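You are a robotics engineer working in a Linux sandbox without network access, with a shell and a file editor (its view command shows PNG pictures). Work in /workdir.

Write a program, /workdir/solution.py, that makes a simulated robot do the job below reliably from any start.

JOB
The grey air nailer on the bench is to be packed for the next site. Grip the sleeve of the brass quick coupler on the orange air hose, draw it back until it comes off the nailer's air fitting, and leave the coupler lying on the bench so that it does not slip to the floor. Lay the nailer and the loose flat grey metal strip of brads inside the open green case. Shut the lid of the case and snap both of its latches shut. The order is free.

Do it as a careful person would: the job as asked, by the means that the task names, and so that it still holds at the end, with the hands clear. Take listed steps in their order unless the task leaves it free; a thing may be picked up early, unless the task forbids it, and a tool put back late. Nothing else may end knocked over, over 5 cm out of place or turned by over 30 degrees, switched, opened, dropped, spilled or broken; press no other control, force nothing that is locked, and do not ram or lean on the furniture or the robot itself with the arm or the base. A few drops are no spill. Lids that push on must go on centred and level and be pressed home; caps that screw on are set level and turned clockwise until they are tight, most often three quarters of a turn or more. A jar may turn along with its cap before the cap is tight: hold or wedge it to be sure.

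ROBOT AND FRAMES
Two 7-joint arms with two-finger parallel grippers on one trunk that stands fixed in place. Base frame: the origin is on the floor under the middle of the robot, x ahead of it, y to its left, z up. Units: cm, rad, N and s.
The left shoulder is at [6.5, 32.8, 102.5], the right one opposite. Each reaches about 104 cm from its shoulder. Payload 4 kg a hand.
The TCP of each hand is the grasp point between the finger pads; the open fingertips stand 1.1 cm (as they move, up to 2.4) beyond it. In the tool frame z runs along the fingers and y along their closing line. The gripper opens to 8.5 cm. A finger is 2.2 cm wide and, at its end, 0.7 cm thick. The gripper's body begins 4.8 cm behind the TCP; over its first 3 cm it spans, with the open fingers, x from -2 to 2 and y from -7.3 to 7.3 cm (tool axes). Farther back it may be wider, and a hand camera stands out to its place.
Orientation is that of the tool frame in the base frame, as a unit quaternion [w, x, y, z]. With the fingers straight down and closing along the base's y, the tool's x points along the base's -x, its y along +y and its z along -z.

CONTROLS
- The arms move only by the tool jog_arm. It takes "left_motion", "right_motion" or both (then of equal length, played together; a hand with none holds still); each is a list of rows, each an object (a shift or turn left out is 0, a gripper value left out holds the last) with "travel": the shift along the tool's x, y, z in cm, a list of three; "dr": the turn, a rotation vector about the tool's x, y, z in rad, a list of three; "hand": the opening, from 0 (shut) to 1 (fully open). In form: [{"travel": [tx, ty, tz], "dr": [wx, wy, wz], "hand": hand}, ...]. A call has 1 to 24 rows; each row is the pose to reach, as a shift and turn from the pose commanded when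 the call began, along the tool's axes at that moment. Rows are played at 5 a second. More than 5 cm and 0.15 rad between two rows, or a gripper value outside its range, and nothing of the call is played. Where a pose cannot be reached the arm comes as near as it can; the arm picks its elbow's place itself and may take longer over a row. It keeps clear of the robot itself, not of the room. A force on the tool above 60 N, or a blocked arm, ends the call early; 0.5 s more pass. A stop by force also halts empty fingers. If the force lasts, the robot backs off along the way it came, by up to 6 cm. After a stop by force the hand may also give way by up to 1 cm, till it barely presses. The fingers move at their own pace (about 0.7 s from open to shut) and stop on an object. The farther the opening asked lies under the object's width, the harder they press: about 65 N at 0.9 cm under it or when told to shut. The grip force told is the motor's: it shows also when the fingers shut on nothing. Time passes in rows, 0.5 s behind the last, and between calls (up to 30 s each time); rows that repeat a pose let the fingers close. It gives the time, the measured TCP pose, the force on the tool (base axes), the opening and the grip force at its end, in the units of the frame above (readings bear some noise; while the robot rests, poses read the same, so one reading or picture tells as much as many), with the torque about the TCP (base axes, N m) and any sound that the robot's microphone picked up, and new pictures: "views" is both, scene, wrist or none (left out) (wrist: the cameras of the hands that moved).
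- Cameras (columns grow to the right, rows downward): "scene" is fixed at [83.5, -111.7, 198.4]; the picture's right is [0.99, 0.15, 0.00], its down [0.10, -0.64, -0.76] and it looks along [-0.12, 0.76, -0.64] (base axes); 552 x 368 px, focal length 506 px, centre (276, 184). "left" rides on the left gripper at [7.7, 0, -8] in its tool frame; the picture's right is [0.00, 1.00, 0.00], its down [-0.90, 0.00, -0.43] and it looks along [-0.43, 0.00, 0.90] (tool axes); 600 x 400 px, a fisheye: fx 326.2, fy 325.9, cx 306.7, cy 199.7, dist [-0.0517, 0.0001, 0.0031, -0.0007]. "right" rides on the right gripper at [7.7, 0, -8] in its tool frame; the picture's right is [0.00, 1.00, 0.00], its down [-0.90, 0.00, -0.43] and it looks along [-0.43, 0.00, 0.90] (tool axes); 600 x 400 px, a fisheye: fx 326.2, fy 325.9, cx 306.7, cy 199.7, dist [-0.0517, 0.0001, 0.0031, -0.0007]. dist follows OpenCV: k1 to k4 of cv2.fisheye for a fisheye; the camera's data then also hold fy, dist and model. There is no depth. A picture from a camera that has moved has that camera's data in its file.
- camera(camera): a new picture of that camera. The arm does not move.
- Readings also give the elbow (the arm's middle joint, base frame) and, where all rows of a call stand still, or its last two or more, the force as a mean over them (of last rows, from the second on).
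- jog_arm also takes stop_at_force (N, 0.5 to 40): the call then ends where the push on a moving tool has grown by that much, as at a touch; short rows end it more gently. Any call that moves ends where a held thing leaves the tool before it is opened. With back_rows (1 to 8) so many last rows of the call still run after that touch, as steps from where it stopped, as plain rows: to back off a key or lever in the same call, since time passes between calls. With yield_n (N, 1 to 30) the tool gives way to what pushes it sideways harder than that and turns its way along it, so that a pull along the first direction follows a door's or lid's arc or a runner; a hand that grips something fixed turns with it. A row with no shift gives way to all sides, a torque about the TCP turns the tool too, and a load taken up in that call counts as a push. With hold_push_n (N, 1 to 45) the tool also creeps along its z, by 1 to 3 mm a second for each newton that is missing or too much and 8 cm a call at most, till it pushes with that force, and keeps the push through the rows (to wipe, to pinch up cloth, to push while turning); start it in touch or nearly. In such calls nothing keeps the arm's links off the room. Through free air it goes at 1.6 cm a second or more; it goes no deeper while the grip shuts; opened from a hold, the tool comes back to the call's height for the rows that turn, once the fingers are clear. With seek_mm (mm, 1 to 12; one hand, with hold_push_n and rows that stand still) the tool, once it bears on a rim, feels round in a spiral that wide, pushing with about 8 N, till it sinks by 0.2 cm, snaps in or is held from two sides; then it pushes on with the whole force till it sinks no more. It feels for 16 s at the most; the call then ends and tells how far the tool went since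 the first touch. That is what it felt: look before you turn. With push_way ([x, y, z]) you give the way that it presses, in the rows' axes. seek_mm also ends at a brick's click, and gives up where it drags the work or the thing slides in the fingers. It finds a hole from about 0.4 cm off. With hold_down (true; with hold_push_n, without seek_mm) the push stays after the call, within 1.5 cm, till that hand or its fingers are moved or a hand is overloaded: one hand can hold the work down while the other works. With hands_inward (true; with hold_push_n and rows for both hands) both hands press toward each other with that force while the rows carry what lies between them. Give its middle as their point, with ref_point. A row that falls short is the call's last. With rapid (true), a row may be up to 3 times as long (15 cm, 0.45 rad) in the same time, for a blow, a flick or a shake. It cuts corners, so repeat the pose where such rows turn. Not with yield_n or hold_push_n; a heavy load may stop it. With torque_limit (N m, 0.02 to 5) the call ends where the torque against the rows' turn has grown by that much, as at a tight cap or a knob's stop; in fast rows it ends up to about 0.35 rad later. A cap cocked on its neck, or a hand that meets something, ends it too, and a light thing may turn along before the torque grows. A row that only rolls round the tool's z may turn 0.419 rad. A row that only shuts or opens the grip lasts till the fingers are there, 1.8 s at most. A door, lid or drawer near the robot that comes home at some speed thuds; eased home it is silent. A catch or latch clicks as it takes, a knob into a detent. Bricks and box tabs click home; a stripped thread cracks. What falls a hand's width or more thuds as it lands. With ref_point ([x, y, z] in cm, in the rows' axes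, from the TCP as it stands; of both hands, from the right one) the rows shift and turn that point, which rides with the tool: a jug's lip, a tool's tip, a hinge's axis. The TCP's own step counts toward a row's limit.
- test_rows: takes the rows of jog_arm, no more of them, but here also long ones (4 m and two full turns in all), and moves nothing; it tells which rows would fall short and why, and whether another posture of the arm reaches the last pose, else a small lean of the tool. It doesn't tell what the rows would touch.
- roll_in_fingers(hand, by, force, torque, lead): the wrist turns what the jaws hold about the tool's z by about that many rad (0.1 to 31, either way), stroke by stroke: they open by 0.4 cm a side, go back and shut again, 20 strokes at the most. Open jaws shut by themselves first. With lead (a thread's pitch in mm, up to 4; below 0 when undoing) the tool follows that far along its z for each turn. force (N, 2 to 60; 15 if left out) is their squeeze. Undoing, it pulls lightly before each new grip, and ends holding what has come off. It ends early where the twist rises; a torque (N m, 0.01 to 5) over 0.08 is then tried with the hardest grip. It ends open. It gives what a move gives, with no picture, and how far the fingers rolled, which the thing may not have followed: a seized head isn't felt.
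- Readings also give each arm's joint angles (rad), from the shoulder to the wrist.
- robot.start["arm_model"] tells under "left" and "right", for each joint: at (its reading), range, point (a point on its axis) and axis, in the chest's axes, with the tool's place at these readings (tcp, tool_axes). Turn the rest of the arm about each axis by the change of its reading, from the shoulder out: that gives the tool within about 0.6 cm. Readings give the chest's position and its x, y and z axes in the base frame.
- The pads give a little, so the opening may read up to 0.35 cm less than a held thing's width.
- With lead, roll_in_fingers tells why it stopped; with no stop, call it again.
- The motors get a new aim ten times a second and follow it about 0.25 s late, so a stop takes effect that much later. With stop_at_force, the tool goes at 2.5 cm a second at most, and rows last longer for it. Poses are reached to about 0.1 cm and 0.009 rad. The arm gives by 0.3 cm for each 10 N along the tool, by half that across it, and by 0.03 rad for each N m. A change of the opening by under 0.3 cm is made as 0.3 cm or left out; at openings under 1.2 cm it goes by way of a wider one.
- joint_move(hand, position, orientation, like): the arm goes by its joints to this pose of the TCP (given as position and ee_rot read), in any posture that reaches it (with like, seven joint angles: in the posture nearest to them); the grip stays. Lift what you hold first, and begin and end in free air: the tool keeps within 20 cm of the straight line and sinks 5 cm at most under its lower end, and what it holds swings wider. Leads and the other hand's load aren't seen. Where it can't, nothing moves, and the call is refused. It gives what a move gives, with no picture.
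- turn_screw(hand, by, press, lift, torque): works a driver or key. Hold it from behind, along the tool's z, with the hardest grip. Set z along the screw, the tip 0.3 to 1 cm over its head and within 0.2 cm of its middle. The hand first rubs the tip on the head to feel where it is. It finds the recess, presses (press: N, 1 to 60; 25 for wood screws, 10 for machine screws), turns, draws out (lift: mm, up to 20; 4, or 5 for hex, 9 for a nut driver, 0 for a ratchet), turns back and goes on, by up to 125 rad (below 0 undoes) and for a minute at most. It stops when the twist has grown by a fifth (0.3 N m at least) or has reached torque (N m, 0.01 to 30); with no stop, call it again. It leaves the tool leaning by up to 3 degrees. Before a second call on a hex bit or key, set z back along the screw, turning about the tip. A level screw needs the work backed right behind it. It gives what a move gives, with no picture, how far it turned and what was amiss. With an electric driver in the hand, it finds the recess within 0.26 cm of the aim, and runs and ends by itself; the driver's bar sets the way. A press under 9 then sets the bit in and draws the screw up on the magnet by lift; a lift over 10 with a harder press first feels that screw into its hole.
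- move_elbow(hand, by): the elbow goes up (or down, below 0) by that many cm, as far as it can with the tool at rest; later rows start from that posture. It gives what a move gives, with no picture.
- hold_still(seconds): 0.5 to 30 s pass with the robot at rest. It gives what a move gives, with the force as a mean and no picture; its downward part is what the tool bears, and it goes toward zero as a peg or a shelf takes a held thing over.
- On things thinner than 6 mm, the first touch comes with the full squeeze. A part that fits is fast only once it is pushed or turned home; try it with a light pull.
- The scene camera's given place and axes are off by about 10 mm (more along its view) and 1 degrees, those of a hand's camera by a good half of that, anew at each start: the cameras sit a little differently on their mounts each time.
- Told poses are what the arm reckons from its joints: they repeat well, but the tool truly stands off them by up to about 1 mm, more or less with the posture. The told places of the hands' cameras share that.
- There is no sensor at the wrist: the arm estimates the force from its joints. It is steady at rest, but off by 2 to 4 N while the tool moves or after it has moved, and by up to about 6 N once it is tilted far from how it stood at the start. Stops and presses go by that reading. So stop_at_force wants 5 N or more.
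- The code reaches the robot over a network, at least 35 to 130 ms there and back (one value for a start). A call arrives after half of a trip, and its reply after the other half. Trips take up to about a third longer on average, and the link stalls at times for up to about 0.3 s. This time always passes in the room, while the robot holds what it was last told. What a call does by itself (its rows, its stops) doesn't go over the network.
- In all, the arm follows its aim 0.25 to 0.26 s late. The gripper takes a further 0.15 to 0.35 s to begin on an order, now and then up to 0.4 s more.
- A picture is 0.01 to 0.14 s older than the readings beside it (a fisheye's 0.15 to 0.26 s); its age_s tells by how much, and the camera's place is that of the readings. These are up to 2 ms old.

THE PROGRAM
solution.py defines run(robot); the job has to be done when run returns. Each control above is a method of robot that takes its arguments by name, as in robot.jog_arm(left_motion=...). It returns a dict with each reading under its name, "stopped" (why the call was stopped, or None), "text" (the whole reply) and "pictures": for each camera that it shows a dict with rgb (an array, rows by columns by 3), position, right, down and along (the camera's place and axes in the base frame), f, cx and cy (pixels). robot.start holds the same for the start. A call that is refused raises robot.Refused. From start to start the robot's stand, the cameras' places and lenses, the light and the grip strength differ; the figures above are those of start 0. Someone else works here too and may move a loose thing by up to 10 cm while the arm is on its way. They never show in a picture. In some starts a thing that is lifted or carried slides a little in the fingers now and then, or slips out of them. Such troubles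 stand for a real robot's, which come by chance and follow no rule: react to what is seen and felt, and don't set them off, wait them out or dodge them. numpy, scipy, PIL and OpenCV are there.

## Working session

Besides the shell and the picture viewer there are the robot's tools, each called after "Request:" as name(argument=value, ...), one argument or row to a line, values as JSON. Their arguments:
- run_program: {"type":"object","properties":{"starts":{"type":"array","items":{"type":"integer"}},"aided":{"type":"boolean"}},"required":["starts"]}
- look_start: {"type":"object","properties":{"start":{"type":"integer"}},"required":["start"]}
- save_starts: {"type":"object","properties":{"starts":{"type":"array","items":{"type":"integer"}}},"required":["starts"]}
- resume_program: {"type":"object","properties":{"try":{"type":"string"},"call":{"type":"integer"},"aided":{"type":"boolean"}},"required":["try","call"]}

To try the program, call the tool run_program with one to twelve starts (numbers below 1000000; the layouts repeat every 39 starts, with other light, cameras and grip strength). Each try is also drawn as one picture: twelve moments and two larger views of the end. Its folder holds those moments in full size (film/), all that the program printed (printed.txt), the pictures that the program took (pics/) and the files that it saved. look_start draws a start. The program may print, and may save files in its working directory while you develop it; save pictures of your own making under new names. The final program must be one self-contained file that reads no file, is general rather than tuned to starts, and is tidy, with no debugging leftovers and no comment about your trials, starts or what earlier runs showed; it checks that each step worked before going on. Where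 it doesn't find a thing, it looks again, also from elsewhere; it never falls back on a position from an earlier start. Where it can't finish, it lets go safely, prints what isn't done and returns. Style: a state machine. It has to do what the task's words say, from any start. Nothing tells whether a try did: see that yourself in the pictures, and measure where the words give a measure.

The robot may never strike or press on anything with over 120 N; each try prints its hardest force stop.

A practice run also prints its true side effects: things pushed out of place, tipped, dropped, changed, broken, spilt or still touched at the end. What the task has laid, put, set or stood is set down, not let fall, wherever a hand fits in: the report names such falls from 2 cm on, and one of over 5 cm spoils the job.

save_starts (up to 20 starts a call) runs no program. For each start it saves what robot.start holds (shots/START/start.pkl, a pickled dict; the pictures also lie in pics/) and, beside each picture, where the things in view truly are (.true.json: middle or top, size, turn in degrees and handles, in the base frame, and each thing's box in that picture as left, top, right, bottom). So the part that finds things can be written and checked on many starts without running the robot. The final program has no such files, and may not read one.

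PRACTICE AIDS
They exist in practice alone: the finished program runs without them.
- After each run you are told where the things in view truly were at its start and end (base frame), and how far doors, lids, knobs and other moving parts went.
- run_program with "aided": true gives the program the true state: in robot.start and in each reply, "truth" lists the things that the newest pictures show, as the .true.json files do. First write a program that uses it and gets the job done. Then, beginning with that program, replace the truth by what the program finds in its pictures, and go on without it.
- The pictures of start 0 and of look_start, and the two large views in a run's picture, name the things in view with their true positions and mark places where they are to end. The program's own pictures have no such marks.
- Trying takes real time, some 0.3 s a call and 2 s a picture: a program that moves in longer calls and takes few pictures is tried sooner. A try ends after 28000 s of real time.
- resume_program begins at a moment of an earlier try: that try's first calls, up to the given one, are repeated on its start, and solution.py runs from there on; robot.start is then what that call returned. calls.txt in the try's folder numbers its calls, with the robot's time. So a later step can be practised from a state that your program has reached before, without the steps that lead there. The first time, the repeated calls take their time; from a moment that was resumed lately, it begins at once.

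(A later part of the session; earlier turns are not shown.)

```bash
cd /workdir && ls && ls dev && python3 dev/summ2.py 034 2>&1 | tail -60
```

```text
dev
pics
runs
shots
solution.py
start0
view
build.sh
cal_test.py
col.py
debug.py
dist.py
e1.py
e2.py
e3.py
e4.py
e5.py
e6.py
e7.py
ed.py
geo.py
kin0.py
lib0.py
mont.py
p1.py
p2.py
p3.py
p4.py
p5.py
p6.py
p7.py
pr.sh
pt.py
rv.py
sb.sh
src
summ.py
summ2.py
t1.py
t10.py
t11.py
t2.py
t3.py
t4.py
t5.py
t6.py
t7.py
t8.py
t9.py
tr.sh
vt.py
x1.py
x2.py
x3.py
x4.py
034_start118291 survey:OP=.81/.80 survey:NA=.90/.63 survey:ST=.97 slide_s:ST=.98/1/1/1/.95 stow_st:OP=.83/.87 stow_st:ST=.93/1 grip_na:NA=.81/.41 area=1.2/8.9/8.7 stow_na:OP=.83/.80 stow_na:NA=.66/.68 snap_la:SH=.94/.85
   plan>8 {'shut_lid': 8.5, 'raise_latch': 9.9} clicks [('21.8', '4.76', '10.3'), ('25.6', '4.89', '11.3')] ['LT:slide_strip']
034_start146879 survey:OP=.98/.74 survey:NA=.95/.68 survey:ST=1 slide_s:ST=1/1/1/1/.93 stow_st:OP=.95/.95 stow_st:ST=.90/.95 grip_na:NA=.86/.50 area=0.0/8.7/9.1 stow_na:OP=.95/.87 stow_na:NA=.56/.61 snap_la:SH=.77/.83
   plan>8 {'grip_nailer': 8.6} clicks [('22.9', '4.97', '17.1'), ('18.0', '5.59', '7.2')] ['LT:snap_latch']
034_start175467 survey:OP=.91/.75 survey:NA=.93/.62 survey:ST=1 slide_s:ST=1/1/.98/1/.93 stow_st:OP=.91/.93 stow_st:ST=.82/.90 grip_na:NA=.86/.51 area=0.3/8.7/7.7 stow_na:OP=.84/.85 stow_na:NA=.58/.50/.56 snap_la:SH=.89/.93
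   plan>8 {} clicks [('19.5', '4.91', '15.4'), ('22.4', '4.81', '10.3')] []
034_start204055 survey:OP=.81/.80 survey:NA=.90/.69 survey:ST=.97 slide_s:ST=1/1/1/1/.95 stow_st:OP=.68/.83 stow_st:ST=.93/1 grip_na:NA=.86/.52 area=0.7/8.6/8.5 stow_na:OP=.70/.68 stow_na:NA=.61/.73 snap_la:SH=.87/.82
   plan>8 {'shut_lid': 8.5, 'raise_latch': 9.8} clicks [('25.8', '4.56', '18.6'), ('20.1', '4.96', '15.8')] ['LT:slide_strip', 'LT:snap_latch']
034_start232643 survey:OP=.90/.72 survey:NA=.91/.54 survey:ST=.99 slide_s:ST=1/1/1/1/.95 stow_st:OP=.87/.87 stow_st:ST=.90/.95 grip_na:NA=.72/.52 area=0.8/8.3/8.1 stow_na:OP=.91/.82 stow_na:NA=.73/.57/.59 snap_la:SH=.65/.69
   plan>8 {'grip_nailer': 8.6} clicks [('15.9', '5.28', '8.4'), ('19.3', '4.84', '12.6')] ['LT:snap_latch']
034_start261231 survey:OP=.89/.45 survey:NA=.90/.30 survey:ST=1 slide_s:ST=1/1/.98/.98/.95 stow_st:OP=.86/.85 stow_st:ST=.85/.91 grip_na:NA=.87/.62 area=1.0/9.1/8.5 stow_na:OP=.85/.78 stow_na:NA=.78/.54/.55 snap_la:SH=.84/.90
   plan>8 {} clicks [('13.7', '5.72', '5.9'), ('17.0', '5.2', '8.4')] ['LT:snap_latch']
034_start289819 survey:OP=.89/.84 survey:NA=.87/.47 survey:ST=1 slide_s:ST=.95/1/1/1/.95 stow_st:OP=.91/.92 stow_st:ST=.90/1 grip_na:NA=.81/.46 area=1.3/9.2/8.4 stow_na:OP=.91/.89 stow_na:NA=.73/.62 snap_la:SH=.86/.86
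   plan>8 {'shut_lid': 8.6, 'raise_latch': 9.7} clicks [('20.0', '5.25', '8.7'), ('25.0', '4.4', '13.1')] ['LT:slide_strip']
034_start318408 survey:OP=.78/.60 survey:NA=.91/.36 survey:ST=1 slide_s:ST=1/1/1/1/.95 stow_st:OP=.78/.80 stow_st:ST=.93/1 grip_na:NA=.88/.40 area=0.1/10.5/11.1 stow_na:OP=.77/.73 stow_na:NA=.77/.57/.57 snap_la:SH=.80/.87
   plan>8 {} clicks [('18.1', '5.12', '10.7'), ('16.3', '4.77', '0.2')] ['LT:snap_latch', 'LT:snap_latch']
034_start32527 survey:OP=.77/.72 survey:NA=.88/.50 survey:ST=1 slide_s:ST=.98/1/1/1/.95 stow_st:OP=.81/.86 stow_st:ST=.93/1 grip_na:NA=.85/.57 area=1.6/9.8/10.5 stow_na:OP=.78/.78 stow_na:NA=.49/.70 snap_la:SH=.98/.96
   plan>8 {'shut_lid': 8.6, 'raise_latch': 9.7} clicks [('27.8', '4.56', '17.6'), ('16.5', '5.76', '6.7')] ['LT:slide_strip']
034_start3939 survey:OP=.95/.36 survey:NA=.95/.32 survey:ST=.95 slide_s:ST=1/1/.96/1/.95 stow_st:OP=.93/.90 stow_st:ST=.90/1 grip_na:NA=.83/.48 area=0.9/8.1/8.1 stow_na:OP=.96/.88 stow_na:NA=.71/.61 snap_la:SH=.86/.92
   plan>8 {} clicks [('15.1', '5.8', '6.6'), ('17.6', '4.88', '0.3')] ['LT:slide_strip']
034_start61115 survey:OP=.77/.79 survey:NA=.85/.62 survey:ST=.92 slide_s:ST=1/1/.85/1/.95 stow_st:OP=.77/.72 stow_st:ST=.82/.97 grip_na:NA=.79/.44 area=0.0/10.0/9.1 stow_na:OP=.78/.73 stow_na:NA=.47/.58/.59 snap_la:SH=.82/.92
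   plan>8 {'grip_nailer': 8.6} clicks [('16.7', '5.04', '8.9'), ('17.0', '5.17', '8.5')] ['LT:snap_latch']
034_start89703 survey:OP=.78/.48 survey:NA=.89/.42 survey:ST=.94 slide_s:ST=1/1/1/1/.95 stow_st:OP=.78/.76 stow_st:ST=.90/.98 grip_na:NA=.82/.46 area=1.2/9.9/9.5 stow_na:OP=.80/.71 stow_na:NA=.53/.50/.51 snap_la:SH=.83/.90
   plan>8 {} clicks [('15.5', '5.13', '6.8'), ('25.0', '4.47', '22.0')] ['LT:snap_latch', 'LT:snap_latch', 'LT:snap_latch']
```

```bash
cd /workdir && cat dev/build.sh && cat dev/src/00_head.py dev/src/10_models.py
```

```text
#!/bin/bash
cd /workdir; cat dev/src/*.py > solution.py
if [ "$1" != final ]; then cat dev/debug.py >> solution.py; [ -n "$1" ] && cat "$1" >> solution.py; fi
python3 -c "import ast;ast.parse(open('solution.py').read())"; wc -l solution.py
"""Packs the air nailer and its strip of brads into the green case, and latches the case.

Lengths are in cm, forces in N, and angles in degrees unless they belong to a joint.
"""
import itertools
import re

import cv2
import numpy as np
from numpy.linalg import norm
from scipy.spatial import ConvexHull
from scipy.spatial.transform import Rotation

X, Y, UP = np.eye(3)


# ---------------------------------------------------------------- geometry

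def unit(v):
    return v / norm(v, axis=-1, keepdims=True)


def level(v):
    """The horizontal direction of a vector."""
    return unit(np.array([v[0], v[1], 0.0]))


def rotation(vector):
    return Rotation.from_rotvec(vector).as_matrix()


def turn(axis, angle):
    return rotation(np.radians(angle) * axis)


def axes(z, x):
    """Axes with z as given and x as near to the given one as it can be."""
    z = unit(z)
    x = unit(x - z * (x @ z))
    return np.column_stack([x, np.cross(z, x), z])


class Pose:
    """A frame: its origin p and its axes, the columns of R."""

    def __init__(self, p=(0, 0, 0), R=np.eye(3)):
        self.p, self.R = np.array(p, float), R
        self.x, self.y, self.z = R.T

    def __matmul__(self, other):
        return Pose(self.at(other.p), self.R @ other.R)

    def __add__(self, shift):
        return Pose(self.p + shift, self.R)

    def inverse(self):
        return Pose(-self.p @ self.R, self.R.T)

    def at(self, points):
        return self.p + np.asarray(points) @ self.R.T

    def local(self, points):
        return (points - self.p) @ self.R

    def back(self, distance):
        return self + -distance * self.z

    def twist_to(self, other):
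        return Rotation.from_matrix(self.R.T @ other.R).as_rotvec()

    def steps_to(self, other, stride=4.0, twist=0.13):
        """Evenly spaced poses on the straight way to another pose."""
        shift, spin = other.p - self.p, self.twist_to(other)
        count = max(1, int(np.ceil(max(norm(shift) / stride, norm(spin) / twist))))
        return [Pose(self.p + shift * k / count, self.R @ rotation(spin * k / count))
                for k in range(1, count + 1)]


class Solid:
    """A convex body, with points strung along its edges."""

    def __init__(self, corners, spacing):
        hull = ConvexHull(corners)
        self.normals, self.offsets = hull.equations[:, :3], hull.equations[:, 3]
        beads = []
        for i, (face, neighbours) in enumerate(zip(hull.simplices, hull.neighbors)):
            for k, j in enumerate(neighbours):
                if j > i and self.normals[i] @ self.normals[j] < 0.9999:
                    a, b = hull.points[np.delete(face, k)]
                    count = max(1, round(norm(b - a) / spacing))
                    beads += [(a + (b - a) * (n + 0.5) / count, unit(b - a), (i, j)) for n in range(count)]
        self.beads, self.tangents, self.faces = map(np.array, zip(*beads))

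    def outline(self, eye):
        """The edge points that bound the body as seen from eye, and the way out at each."""
        facing = (self.normals @ eye + self.offsets > 0)[self.faces]
        rim = facing[:, 0] != facing[:, 1]
        outward = unit(np.cross(self.tangents[rim], self.beads[rim] - eye))
        side = np.einsum('ij,ikj->i', outward, self.normals[self.faces[rim]])
        return self.beads[rim], outward * np.sign(side)[:, None]

    def crossed(self, eye, rays):
        """Which of these rays from eye go through the body."""
        slope = rays @ self.normals.T
        reach = -(self.normals @ eye + self.offsets) / np.where(slope == 0, 1e-9, slope)
        leave = np.where(slope >= 0, reach, np.inf).min(1)
        return (np.where(slope < 0, reach, -np.inf).max(1) < leave) & (leave > 0)

    def distance(self, points):
        """A lower bound of the distance to the body, negative inside."""
        return (points @ self.normals.T + self.offsets).max(-1)


def box(xs, ys, zs, radius=0.0):
    """A box between these limits, with its edges rounded."""
    limits = np.sort([xs, ys, zs], axis=1)
    middle, half = limits.mean(1), np.diff(limits)[:, 0] / 2
    bulges = unit(np.array(list(itertools.product((0, 1), repeat=3))[1:]))
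    signs = np.array(list(itertools.product((-1, 1), repeat=3)))
    return middle + (signs[:, None] * (half - radius + radius * bulges)).reshape(-1, 3)


class Shape:
    """A thing's look: convex bodies of one colour. grain is the step in which it is searched for."""

    def __init__(self, colour, grain, *bodies):
        self.colour, self.grain = colour, grain
        self.solids = [Solid(body, grain / 2) for body in bodies]
        self.corners = np.vstack(bodies)

    def outline(self, eye):
        points, outward = map(np.vstack, zip(*(solid.outline(eye) for solid in self.solids)))
        beside = points + 0.2 * outward - eye
        free = ~np.any([solid.crossed(eye, beside) for solid in self.solids], axis=0)
        return points[free], outward[free]

    def distance(self, points):
        return np.min([solid.distance(points) for solid in self.solids], axis=0)


# ---------------------------------------------------------------- the things

# The case: origin on the bench under the middle of the hinge, x along the hinge, y to the back.
CASE_SIDES, CASE_ENDS, CASE_FLOOR, CASE_RIM = (-18.0, 18.0), (-26.4, -0.2), 0.4, 8.55
CASE_MIDDLE = np.array([0, np.mean(CASE_ENDS), 0])
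LID_OPEN, LID_TOP, HINGE_HEIGHT = 100.0, 9.75, 8.6
LATCH_PIVOTS = {'left latch': (-10.8, -27.0, 5.5), 'right latch': (10.8, -27.0, 5.5)}


def lid_frame(angle):
    return Pose(HINGE_HEIGHT * UP, turn(X, -angle))


def case_shape(lid_angle):
    return Shape('green', 2.5, box(CASE_SIDES, CASE_ENDS, (0, CASE_RIM), 0.5),
                 lid_frame(lid_angle).at(box(CASE_SIDES, CASE_ENDS, (0, LID_TOP - HINGE_HEIGHT), 0.3)))


OPEN_CASE, SHUT_CASE = case_shape(LID_OPEN), case_shape(0)

# The nailer: origin in the middle of the handle, x to the air fitting, y to the nose.
NAILER = Shape('grey', 1.2,
               box((-13, -7), (-4.9, 8.1), (-3, 3), 2.2),
               box((-7.2, 5.4), (-1.75, 1.75), (-1.8, 1.8), 1.2),
               box((5, 6.1), (-1.5, 11.5), (-3, 3), 0.4),
               box((-8.8, 4.9), (8.2, 12.3), (-0.5, 1.1), 0.15),
               box((-10.65, -9.35), (8.1, 12.9), (-0.65, 0.65), 0.4),
               box((-6.9, -4.1), (2.7, 3.9), (-0.6, 0.6), 0.3))
NAILER_MIDDLE, NAILER_HALF_SIZE = np.array([-2.9, 4.6, 0]), np.array([10.2, 9.5, 3.0])
NAILER_AXIS_HEIGHT, HANDLE_WIDTH = 3.0, 3.6

# The coupler's sleeve: origin in its middle, x to the hose.
SLEEVE_ON_NAILER, SLEEVE_WIDTH = Pose((9.5, 0, 0)), 2.2

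# The strip: origin under its middle, x along it.
STRIP_LENGTH, STRIP_WIDTH = 10.0, 3.2
STRIP = Shape('steel', 0.9, box((-STRIP_LENGTH / 2, STRIP_LENGTH / 2), (-STRIP_WIDTH / 2, STRIP_WIDTH / 2), (0, 0.18)))

# The hand, in the tool's frame. The balls (x, y, z, radius) cover its body first, then its fingers.
WIDEST, FINGER_HALF_WIDTH, FINGER_THICKNESS = 8.5, 1.1, 0.7
HAND_BALLS = np.array([(0, 0, -24, 5), (0, 0, -18, 5), (0, 0, -12, 4.5), (6, 0, -16, 4.5), (7.7, 0, -9, 2.8),
                       (0, 4.5, -5, 3), (0, -4.5, -5, 3), (0, 4.6, 0, 1.5), (0, -4.6, 0, 1.5)])


def finger_reach(opening):
    """How far the fingertips stand beyond the TCP."""
    return float(np.interp(opening, (3, 4, 6, WIDEST), (2.4, 2.27, 1.9, 1.1)))


def finger_points(opening):
    """Points along the outer edges of the fingers and their links."""
    tip = finger_reach(opening)
    bends = (FINGER_HALF_WIDTH, opening / 2 + FINGER_THICKNESS, tip), (1.4, opening / 2 + 3.3, tip - 4.3), (2, 7, -6)
    edge = np.vstack([np.linspace(a, b, 4) for a, b in zip(bends, bends[1:])])
    return np.vstack([edge * (x, y, 1) for x in (-1, 1) for y in (-1, 1)])
```

```bash
cd /workdir && cat dev/src/20_vision.py dev/src/25_seek.py
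```

```text
# ---------------------------------------------------------------- seeing

ON_BENCH = (10, 10, 0, 0, 0, 0.5)
AT_ANY_HEIGHT = (10, 10, 10, 0, 0, 0.5)
BETWEEN_FINGERS = (2, 0, 2, 0, 0.3, 0)
MOUNT_SPREAD = (0.7, 0.7, 0.7, 0.012, 0.012, 0.012)


def ramp(value, zero, one):
    return np.clip((value - zero) / (one - zero), 0, 1)


class View:
    """A picture as maps of colour shares, with the camera that took it."""

    def __init__(self, picture, mount=Pose(), hand=None, opening=0.0):
        self.lens, self.f = picture, picture['f']
        self.told = Pose(picture['position'], np.column_stack([picture[k] for k in ('right', 'down', 'along')]))
        self.camera = self.told
        rgb = np.asarray(picture['rgb'], np.float32)
        red, green, blue = np.log(cv2.GaussianBlur(rgb, (0, 0), 0.8) + 4).transpose(2, 0, 1)
        warm, yellow = red - green, green - blue
        leafy = yellow - 1.7 * warm
        woody = (np.abs(leafy) < 0.15) & (yellow > 0.15)
        wood, cast = np.median([yellow[woody], leafy[woody]], axis=1) if woody.mean() > 0.03 else (0.27, 0)
        self.maps = {'green': ramp(leafy, 0.1, 0.4) * ramp(warm, 0.12, 0.04),
                     'grey': ramp(yellow, wood - 0.03, wood - 0.19),
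                     'steel': ramp(yellow, wood + 0.02, wood - 0.18) * ramp(leafy, cast + 0.22, cast + 0.06),
                     'brass': ramp(yellow, wood + 0.1, wood + 0.3) * ramp(warm, 0.02, 0.1) * ramp(leafy, -0.05, 0.1)}
        if hand is not None:
            for side in (-1, 1):
                pad, tip = side * opening / 2, finger_reach(opening)
                for part in (box((-1.3, 1.3), (pad, pad + side * 1.4), (-3, tip)),
                             box((-2, 2), (pad, side * 7.3), (-5, tip - 4.2)),
                             box((-2, 2), (0, side * 7.3), (-7, -6))):
                    self.cover(hand.at(part), 12)
        self.camera = self.told @ mount

    def cover(self, corners, margin):
        """Leaves out of the maps what a convex body hides, and so many pixels around it."""
        hull = cv2.convexHull(self.project(corners).astype(np.int32))
        hidden = np.zeros(self.maps['grey'].shape, np.uint8)
        cv2.fillConvexPoly(hidden, hull, 1)
        cv2.polylines(hidden, [hull], True, 1, 2 * margin)
        for share in self.maps.values():
            share[hidden > 0] = np.nan

    def without(self, shape, pose):
        for solid in shape.solids:
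            self.cover(pose.at(solid.beads), 3)
        return self

    @property
    def mount(self):
        """The camera's pose in the frame that it was told to have."""
        return self.told.inverse() @ self.camera

    def project(self, points):
        lens, seen = self.lens, self.camera.local(points)
        aside = np.maximum(norm(seen[..., :2], axis=-1), 1e-9)
        angle = np.arctan2(aside, seen[..., 2])
        if lens.get('model') == 'fisheye':
            angle = np.minimum(angle, 1.6)
            radius = angle * np.polyval([*lens['dist'][::-1], 1], angle ** 2)
        else:
            radius = np.tan(np.minimum(angle, 1.4))
        scale = (radius / aside)[..., None] * (self.f, lens.get('fy', self.f))
        return (seen[..., :2] * scale + (lens['cx'] - 0.5, lens['cy'] - 0.5)).astype(np.float32)

    def sample(self, colour, points):
        """The colour's share at a 2-d array of points; NaN where they are out of sight."""
        if not points.size:
            return np.zeros(points.shape[:2])
        return cv2.remap(self.maps[colour], self.project(points), None, cv2.INTER_LINEAR,
                         borderValue=float('nan'))

    def area(self, colour, pose, half_size, step=0.25):
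        """How much of a square about this pose has the colour, in cm^2."""
        span = np.arange(-half_size, half_size, step)
        points = pose.at(np.dstack([*np.meshgrid(span, span), np.zeros((len(span),) * 2)]))
        return np.nansum(self.sample(colour, points)) * step ** 2

    def edge_gaps(self, shape, pose, stride):
        """Looks across the shape's outline for the colour's edge.

        Gives the outline's points, pixels per cm across it, the edge's offset in pixels and its contrast.
        """
        points, outward = shape.outline(pose.local(self.camera.p))
        points, outward = pose.at(points), outward @ pose.R.T
        pixel = norm(points - self.camera.p, axis=1, keepdims=True) / self.f
        steps = stride * np.arange(-9, 10)
        profile = self.sample(shape.colour, points[:, None] + steps[:, None] * (outward * pixel)[:, None])
        seen = ~np.isnan(profile[:, 6:13]).any(1)
        drop = sum(profile[seen, 3 - k:16 - k] - profile[seen, 3 + k:16 + k] for k in (1, 2, 3)) / 3
        drop, steps = np.nan_to_num(drop), steps[3:-3]
        best = np.argmax(drop - 0.02 * np.abs(steps / stride), axis=1)
        contrast = drop[np.arange(len(drop)), best]
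        peak = np.maximum(drop - 0.6 * contrast[:, None], 1e-6) * (np.abs(np.arange(13) - best[:, None]) <= 3)
        return points[seen], (outward / pixel)[seen], peak @ steps / peak.sum(1), contrast


def fit(views, shapes, poses, spread, strides=(3, 3, 2, 2, 1, 1, 1), calibrate=False):
    """Moves the shapes till their outlines lie on the edges in the views, and gives their poses.

    spread tells how freely they shift and turn on their own axes. With calibrate, the camera moves on its mount too.
    """
    poses = list(poses)
    freedom = np.concatenate([spread] * len(poses) + [np.multiply(MOUNT_SPREAD, calibrate)])
    moved = np.zeros(len(freedom))
    for stride in strides:
        stiffness, pull = np.eye(len(freedom)), -moved
        for view, k in itertools.product(views, range(len(poses))):
            points, slope, gap, contrast = view.edge_gaps(shapes[k], poses[k], stride)
            own, camera = (np.hstack([slope @ frame.R, np.cross(points - frame.p, slope) @ frame.R])
                           for frame in (poses[k], view.camera))
            rows = np.zeros((len(points), len(freedom)))
            rows[:, 6 * k:6 * k + 6], rows[:, -6:] = own, -camera
            rows *= freedom
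            weight = 0.2 * ramp(contrast, 0.2, 0.6) / (1 + (gap / (0.8 * stride ** 2)) ** 2) / stride ** 2
            stiffness += rows.T @ (rows * weight[:, None])
            pull = pull + rows.T @ (weight * gap)
        step = np.linalg.solve(stiffness, pull)
        moved += step
        *changes, mount = [Pose(d[:3], rotation(d[3:])) for d in (step * freedom).reshape(-1, 6)]
        poses = [pose @ change for pose, change in zip(poses, changes)]
        for view in views:
            view.camera = view.camera @ mount
    return poses


def agreement(views, shape, pose, slack=2.0):
    """The share of the outline in sight that the views bear out."""
    gap, contrast = np.hstack([view.edge_gaps(shape, pose, 1)[2:] for view in views])
    return np.sum((np.abs(gap) < slack) & (contrast > 0.3)) / max(len(gap), 40)


def best_fit(views, shape, guesses, spread):
    """The best of the fits that begin at these poses, with its agreement."""
    poses = [fit(views, [shape], [guess], spread)[0] for guess in guesses]
    return max(((pose, agreement(views, shape, pose)) for pose in poses), key=lambda found: found[1])


def seek(views, shape, centre, radius, spread=ON_BENCH, headings=range(0, 360, 10)):
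    """Tries the shape at every place on the level around centre, at each of these headings."""
    span = np.arange(-radius, radius + shape.grain, shape.grain)
    places = centre + np.array([(x, y, 0) for x in span for y in span if np.hypot(x, y) <= radius])
    guesses = []
    for heading in headings:
        R, contrast = turn(UP, heading), 0
        for view in views:
            points, outward = shape.outline(Pose(centre, R).local(view.camera.p))
            few = np.linspace(0, len(points) - 1, 40 * (len(points) > 0)).astype(int)
            inner, outer = (view.sample(shape.colour, places[:, None] + (points + side * outward)[few] @ R.T)
                            for side in (-shape.grain, shape.grain))
            contrast = contrast + np.nansum(inner - outer, axis=1)
        guesses.append((contrast.max(), Pose(places[np.argmax(contrast)], R)))
    guesses.sort(key=lambda guess: -guess[0])
    return best_fit(views, shape, [pose for _, pose in guesses[:8]], spread)
```

```bash
cd /workdir && cat dev/src/30_arm.py
```

```text
# ---------------------------------------------------------------- moving

class Setback(Exception):
    """A step did not go as planned."""


def check(condition, complaint):
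    if not condition:
        raise Setback(complaint)


class Link:
    """The way to the robot. It keeps the newest readings and the sounds heard."""

    def __init__(self, robot):
        self.robot, self.readings, self.sounds = robot, dict(robot.start), []

    def call(self, control, **arguments):
        try:
            reply = getattr(self.robot, control)(**arguments)
        except self.robot.Refused as refusal:
            raise Setback(f'{control} was refused: {refusal}') from None
        self.readings.update(reply)
        self.sounds += [line for line in reply['text'].splitlines() if line.startswith('heard')]
        return reply

    def heard(self, sound):
        return any(sound in line for line in self.sounds)


class Arm:
    """One arm: its readings, its kinematics and its plain moves."""

    RADII = np.concatenate([[5.5] * 5, [5.0] * 5, HAND_BALLS[:, 3]])

    def __init__(self, link, name):
        self.link, self.name, self.load = link, name, None
        start = link.robot.start
        model = start['arm_model'][name]
        chest = Pose(start['chest position'], np.transpose(start['chest axes']))
        self.rest, (self.low, self.high) = np.array(model['at']), np.transpose(model['range'])
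        self.points, self.axes = chest.at(model['point']), unit(np.array(model['axis'])) @ chest.R.T
        self.tool = chest @ Pose(model['tcp'], axes(np.array(model['tool_axes'][2]), np.array(model['tool_axes'][0])))
        self.shoulder, elbow, wrist = self.points[1::2]
        self.span, self.hand_length = norm(elbow - self.shoulder) + norm(wrist - elbow), norm(self.tool.p - wrist)

    def reading(self, name):
        return np.array(self.link.readings[f'{self.name}_{name}'], float)

    @property
    def pose(self):
        return Pose(self.reading('position'), Rotation.from_quat(np.roll(self.reading('ee_rot'), -1)).as_matrix())

    @property
    def joints(self):
        return self.reading('joint angles')

    @property
    def force(self):
        return self.reading('force')

    @property
    def opening(self):
        return float(self.reading('width'))

    def stretch(self, pose):
        """How much of the arm's length is left over with the tool at this pose."""
        return self.span - norm(pose.back(self.hand_length).p - self.shoulder)

    def reaching(self, pose, back=0.0):
        """The pose drawn back along the fingers, and leaned toward the shoulder if the arm is too short."""
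        axis = unit(np.cross(pose.z, pose.p - self.shoulder))
        leaned = [Pose(pose.p, turn(axis, lean) @ pose.R).back(back) for lean in range(31)]
        return next((near for near in leaned if self.stretch(near) > 2), leaned[-1])

    def chain(self, postures):
        """For rows of joint angles: the TCP, the tool's axes, and a point and the axis of each joint."""
        postures = np.atleast_2d(postures)
        R, shift, points, pivots = np.tile(np.eye(3), (len(postures), 1, 1)), 0, [], []
        for point, axis, change in zip(self.points, self.axes, (postures - self.rest).T):
            points.append(R @ point + shift)
            pivots.append(R @ axis)
            R = R @ rotation(np.outer(change, axis))
            shift = points[-1] - R @ point
        return R @ self.tool.p + shift, R @ self.tool.R, np.stack(points, 1), np.stack(pivots, 1)

    def solve(self, postures, pose, rounds):
        """Draws each posture toward the pose. Gives the postures and how far they still miss."""
        lever = 20.0
        for remaining in range(rounds, -1, -1):
            tcp, R, points, pivots = self.chain(postures)
            miss = np.hstack([(pose.p - tcp) / lever, Rotation.from_matrix(pose.R @ R.transpose(0, 2, 1)).as_rotvec()])
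            size = norm(miss, axis=1)
            if remaining:
                gain = np.concatenate([np.cross(pivots, tcp[:, None] - points) / lever, pivots], axis=2)
                step = miss * (0.6 / np.maximum(size, 0.6))[:, None]
                step = gain @ np.linalg.solve(gain.transpose(0, 2, 1) @ gain + 0.002 * np.eye(6), step[..., None])
                postures = np.clip(postures + step[..., 0], self.low, self.high)
        return postures, size

    def balls(self, postures):
        """The middles of the balls that cover the upper arm, the forearm and the hand."""
        tcp, R, points, _ = self.chain(postures)
        share = np.linspace(0.2, 1, 5)[:, None]
        limbs = [points[:, None, j] + share * (points[:, None, j + 2] - points[:, None, j]) for j in (1, 3)]
        return np.concatenate(limbs + [tcp[:, None] + HAND_BALLS[:, :3] @ R.transpose(0, 2, 1)], axis=1)

    def bodies(self):
        """Convex bodies that cover the arm as it stands, down to the gripper's links."""
        balls = np.vstack([self.shoulder, self.balls(self.joints)[0]])
        balls = balls[:, None] + np.append(6, self.RADII)[:, None, None] * box((-1, 1), (-1, 1), (-1, 1), 1)
        return [np.vstack(balls[first:last]) for first, last in ((0, 6), (5, 11), (10, 14), (13, 16), (16, 18))]

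    def jog(self, rows, **options):
        return self.link.call('jog_arm', **{f'{self.name}_motion': rows}, **options)['stopped']

    def move(self, *waypoints, stride=4.0, twist=0.13, opening=None, touch=None):
        """Goes straight from waypoint to waypoint. With touch (N), tells whether it met something."""
        ahead = list(waypoints)
        while ahead:
            start = last = self.pose
            rows, ahead_at_row, slack = [], [], 2.5 + 0.1 * norm(self.force)
            while ahead and len(rows) < 20:
                last, *rest = last.steps_to(ahead[0], stride, twist)
                rows.append({'travel': start.local(last.p).tolist(), 'dr': start.twist_to(last).tolist()})
                ahead_at_row.append(ahead)
                ahead = ahead if rest else ahead[1:]
            if opening is not None:
                rows[0]['hand'] = opening / WIDEST
            stopped = self.jog(rows, **({'stop_at_force': touch} if touch else {})) or ''
            self.check_load()
            if 'as much as was asked' in stopped:
                return True
            if 'left the tool' in stopped:
                ahead = ahead_at_row[int(re.search(r'row (\d+)', stopped)[1]) - 1]
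                continue
            check(not stopped, stopped)
            check(norm(self.pose.p - last.p) < slack, f'the {self.name} hand fell short')
        return False

    def shift(self, by, **options):
        return self.move(self.pose + by, **options)

    def grip(self, opening):
        self.load = None
        self.jog([{'hand': opening / WIDEST}] * 2)

    def take(self, name, width, squeeze=WIDEST):
        """Shuts the fingers on a thing of this width, to so many cm under it."""
        self.grip(max(width - squeeze, 0))
        self.load = name, width
        self.check_load()

    def check_load(self):
        if self.load:
            name, width = self.load
            check(abs(self.opening - width) < 0.15 * width and self.reading('gripper_force') > 4,
                  f'the {name} is not between the fingers')

    def lower(self, goal, slack=0.9):
        """Goes down through the goal till it touches. Tells whether that was at about the goal's height."""
        for force in (6, 9):
            met = self.move(goal + -2 * slack * UP, touch=force)
            if not met or self.pose.p[2] < goal.p[2] + slack:
                return met
        return False

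    def bear_down(self, force):
        """Pushes along the fingers with this force, and keeps it up while the other hand works."""
        stopped = self.jog([{}] * 10, hold_push_n=force, hold_down=True)
        check(not stopped, stopped)

    def swing(self, posture):
        """Goes to a posture on the straight way in joint angles, in legs that bulge little."""
        start = self.joints
        for legs in range(1, 12):
            way = np.linspace(start, posture, 8 * legs + 1)
            tcp, R = self.chain(way)[:2]
            arcs = [tcp[8 * k:8 * k + 9] for k in range(legs)]
            if all(norm(arc - np.linspace(arc[0], arc[-1], 9), axis=1).max() < 12
                   and arc[:, 2].min() > min(arc[0, 2], arc[-1, 2]) - 3 for arc in arcs):
                break
        for k in range(8, len(way), 8):
            stopped = self.link.call('joint_move', hand=self.name, position=tcp[k].tolist(), like=way[k].tolist(),
                                     orientation=np.roll(Rotation.from_matrix(R[k]).as_quat(), 1).tolist())['stopped']
            check(not stopped, stopped)


class Planner:
    """Picks postures and routes that keep an arm clear of the bench, the case and the robot."""

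    CLUTTER_HEIGHT = 7.0
    CASE_BLOCK = Solid(box(CASE_SIDES, (-33.5, 0), (0, 12)), 99)
    LID_BLOCK = Solid(lid_frame(LID_OPEN).at(box(CASE_SIDES, (-29, 0), (0, 1.5))), 99)
    UNSEEN_BACK = Solid([(x, y, z) for x, y in ((-15, 10), (90, 10), (90, 99), (-130, 99), (-130, 45))
                         for z in (0, 150)], 99)

    def __init__(self, arms):
        self.arms, self.case, self.lid_open = arms, None, True
        self.dice = np.random.default_rng(0)

    def clearance(self, arm, postures, lid_open):
        """How much room each of the arm's balls has in each posture."""
        other, = (a for a in self.arms if a is not arm)
        balls = arm.balls(postures)
        by_case = self.case.local(balls)
        blocks = [self.CASE_BLOCK, self.UNSEEN_BACK] + ([self.LID_BLOCK] if lid_open else [])
        room = np.min([by_case[..., 2] - self.CLUTTER_HEIGHT, norm(balls[..., :2] + (3, 0), axis=-1) - 5,
                       (norm(balls[:, :, None] - other.balls(other.joints)[0], axis=-1) - Arm.RADII).min(-1),
                       *(block.distance(by_case) for block in blocks)], axis=0)
        from_mount = np.abs(balls[:, 8:] - (arm.shoulder - 10 * UP)) - (5, 5, 17)
        room[:, 8:] = np.minimum(room[:, 8:], from_mount.max(-1))
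        return room - Arm.RADII

    def rate(self, arm, path, lid_open):
        """The cost of the best posture from which to follow the path, and that posture."""
        if min(map(arm.stretch, path)) < 0.3:
            return np.inf, None
        seeds = self.dice.uniform(arm.low, arm.high, (48, 7)) * (0.45, 0.8, 0.45, 0, 0.45, 0, 0.9)
        seeds = np.vstack([arm.joints, seeds + (0, 0, 0, 1.4, 0, 1.2, 0)])
        first, miss = arm.solve(seeds, path[0], 30)
        first = postures = first[(miss < 0.003) & (first[:, 5] > 0)]
        if not len(first):
            return np.inf, None
        worst = np.zeros((4, len(first)))
        for pose in [path[0]] + [pose for a, b in zip(path, path[1:]) for pose in a.steps_to(b, 6, 0.2)]:
            before, (postures, miss) = postures, arm.solve(postures, pose, 3)
            margin = np.minimum(postures - arm.low, arm.high - postures).min(1)
            room = self.clearance(arm, postures, lid_open)[:, :12].min(1)
            worst = np.maximum(worst, [300 * miss, 20 * (0.5 - margin), np.maximum(0.6 * (10 - room), 4 * (3 - room)),
                                       5 * (np.abs(postures - before).max(1) - 0.4)])
        cost = worst.sum(0) + 0.2 * np.abs(first - arm.joints).sum(1) + np.abs(first) @ (0.25, 0, 0.5, 0, 0, 0, 0)
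        return cost.min(), first[np.argmin(cost)]

    def route(self, arm, goal):
        """Postures that lead to the goal with room to spare."""
        start = arm.joints
        need = np.minimum(self.clearance(arm, [start, goal], self.lid_open).min(0) - 0.7, 5)
        vias = np.linspace(start, goal, 5)[self.dice.integers(1, 4, 400)]
        vias += self.dice.normal(size=vias.shape) * np.linspace(0.1, 0.9, len(vias))[:, None]
        vias = np.clip(vias, arm.low + 0.05, arm.high - 0.05)
        detour = norm(arm.balls(vias)[:, None] - arm.balls([start, goal]), axis=-1).sum((1, 2))
        for stops in [[goal]] + [[via, goal] for via in vias[np.argsort(detour)]]:
            way = np.vstack([np.linspace(a, b, 25) for a, b in zip([start] + stops, stops)])
            if (self.clearance(arm, way, self.lid_open) > need).all():
                return stops
        raise Setback(f'the {arm.name} arm has no free route')

    def begin(self, arm, options, moves_lid=False):
        """Takes the arm to the start of the cheapest of these (penalty, path, tag), and gives its tag."""
        least, choice = 30.0, None
        for penalty, path, tag in sorted(options, key=lambda option: option[0]):
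            if penalty < least:
                cost, posture = self.rate(arm, path, self.lid_open and not moves_lid)
                if cost + penalty < least:
                    least, choice = cost + penalty, (posture, tag)
        check(choice, f'that is out of the {arm.name} arm\'s reach')
        for posture in self.route(arm, choice[0]):
            arm.swing(posture)
        return choice[1]
```

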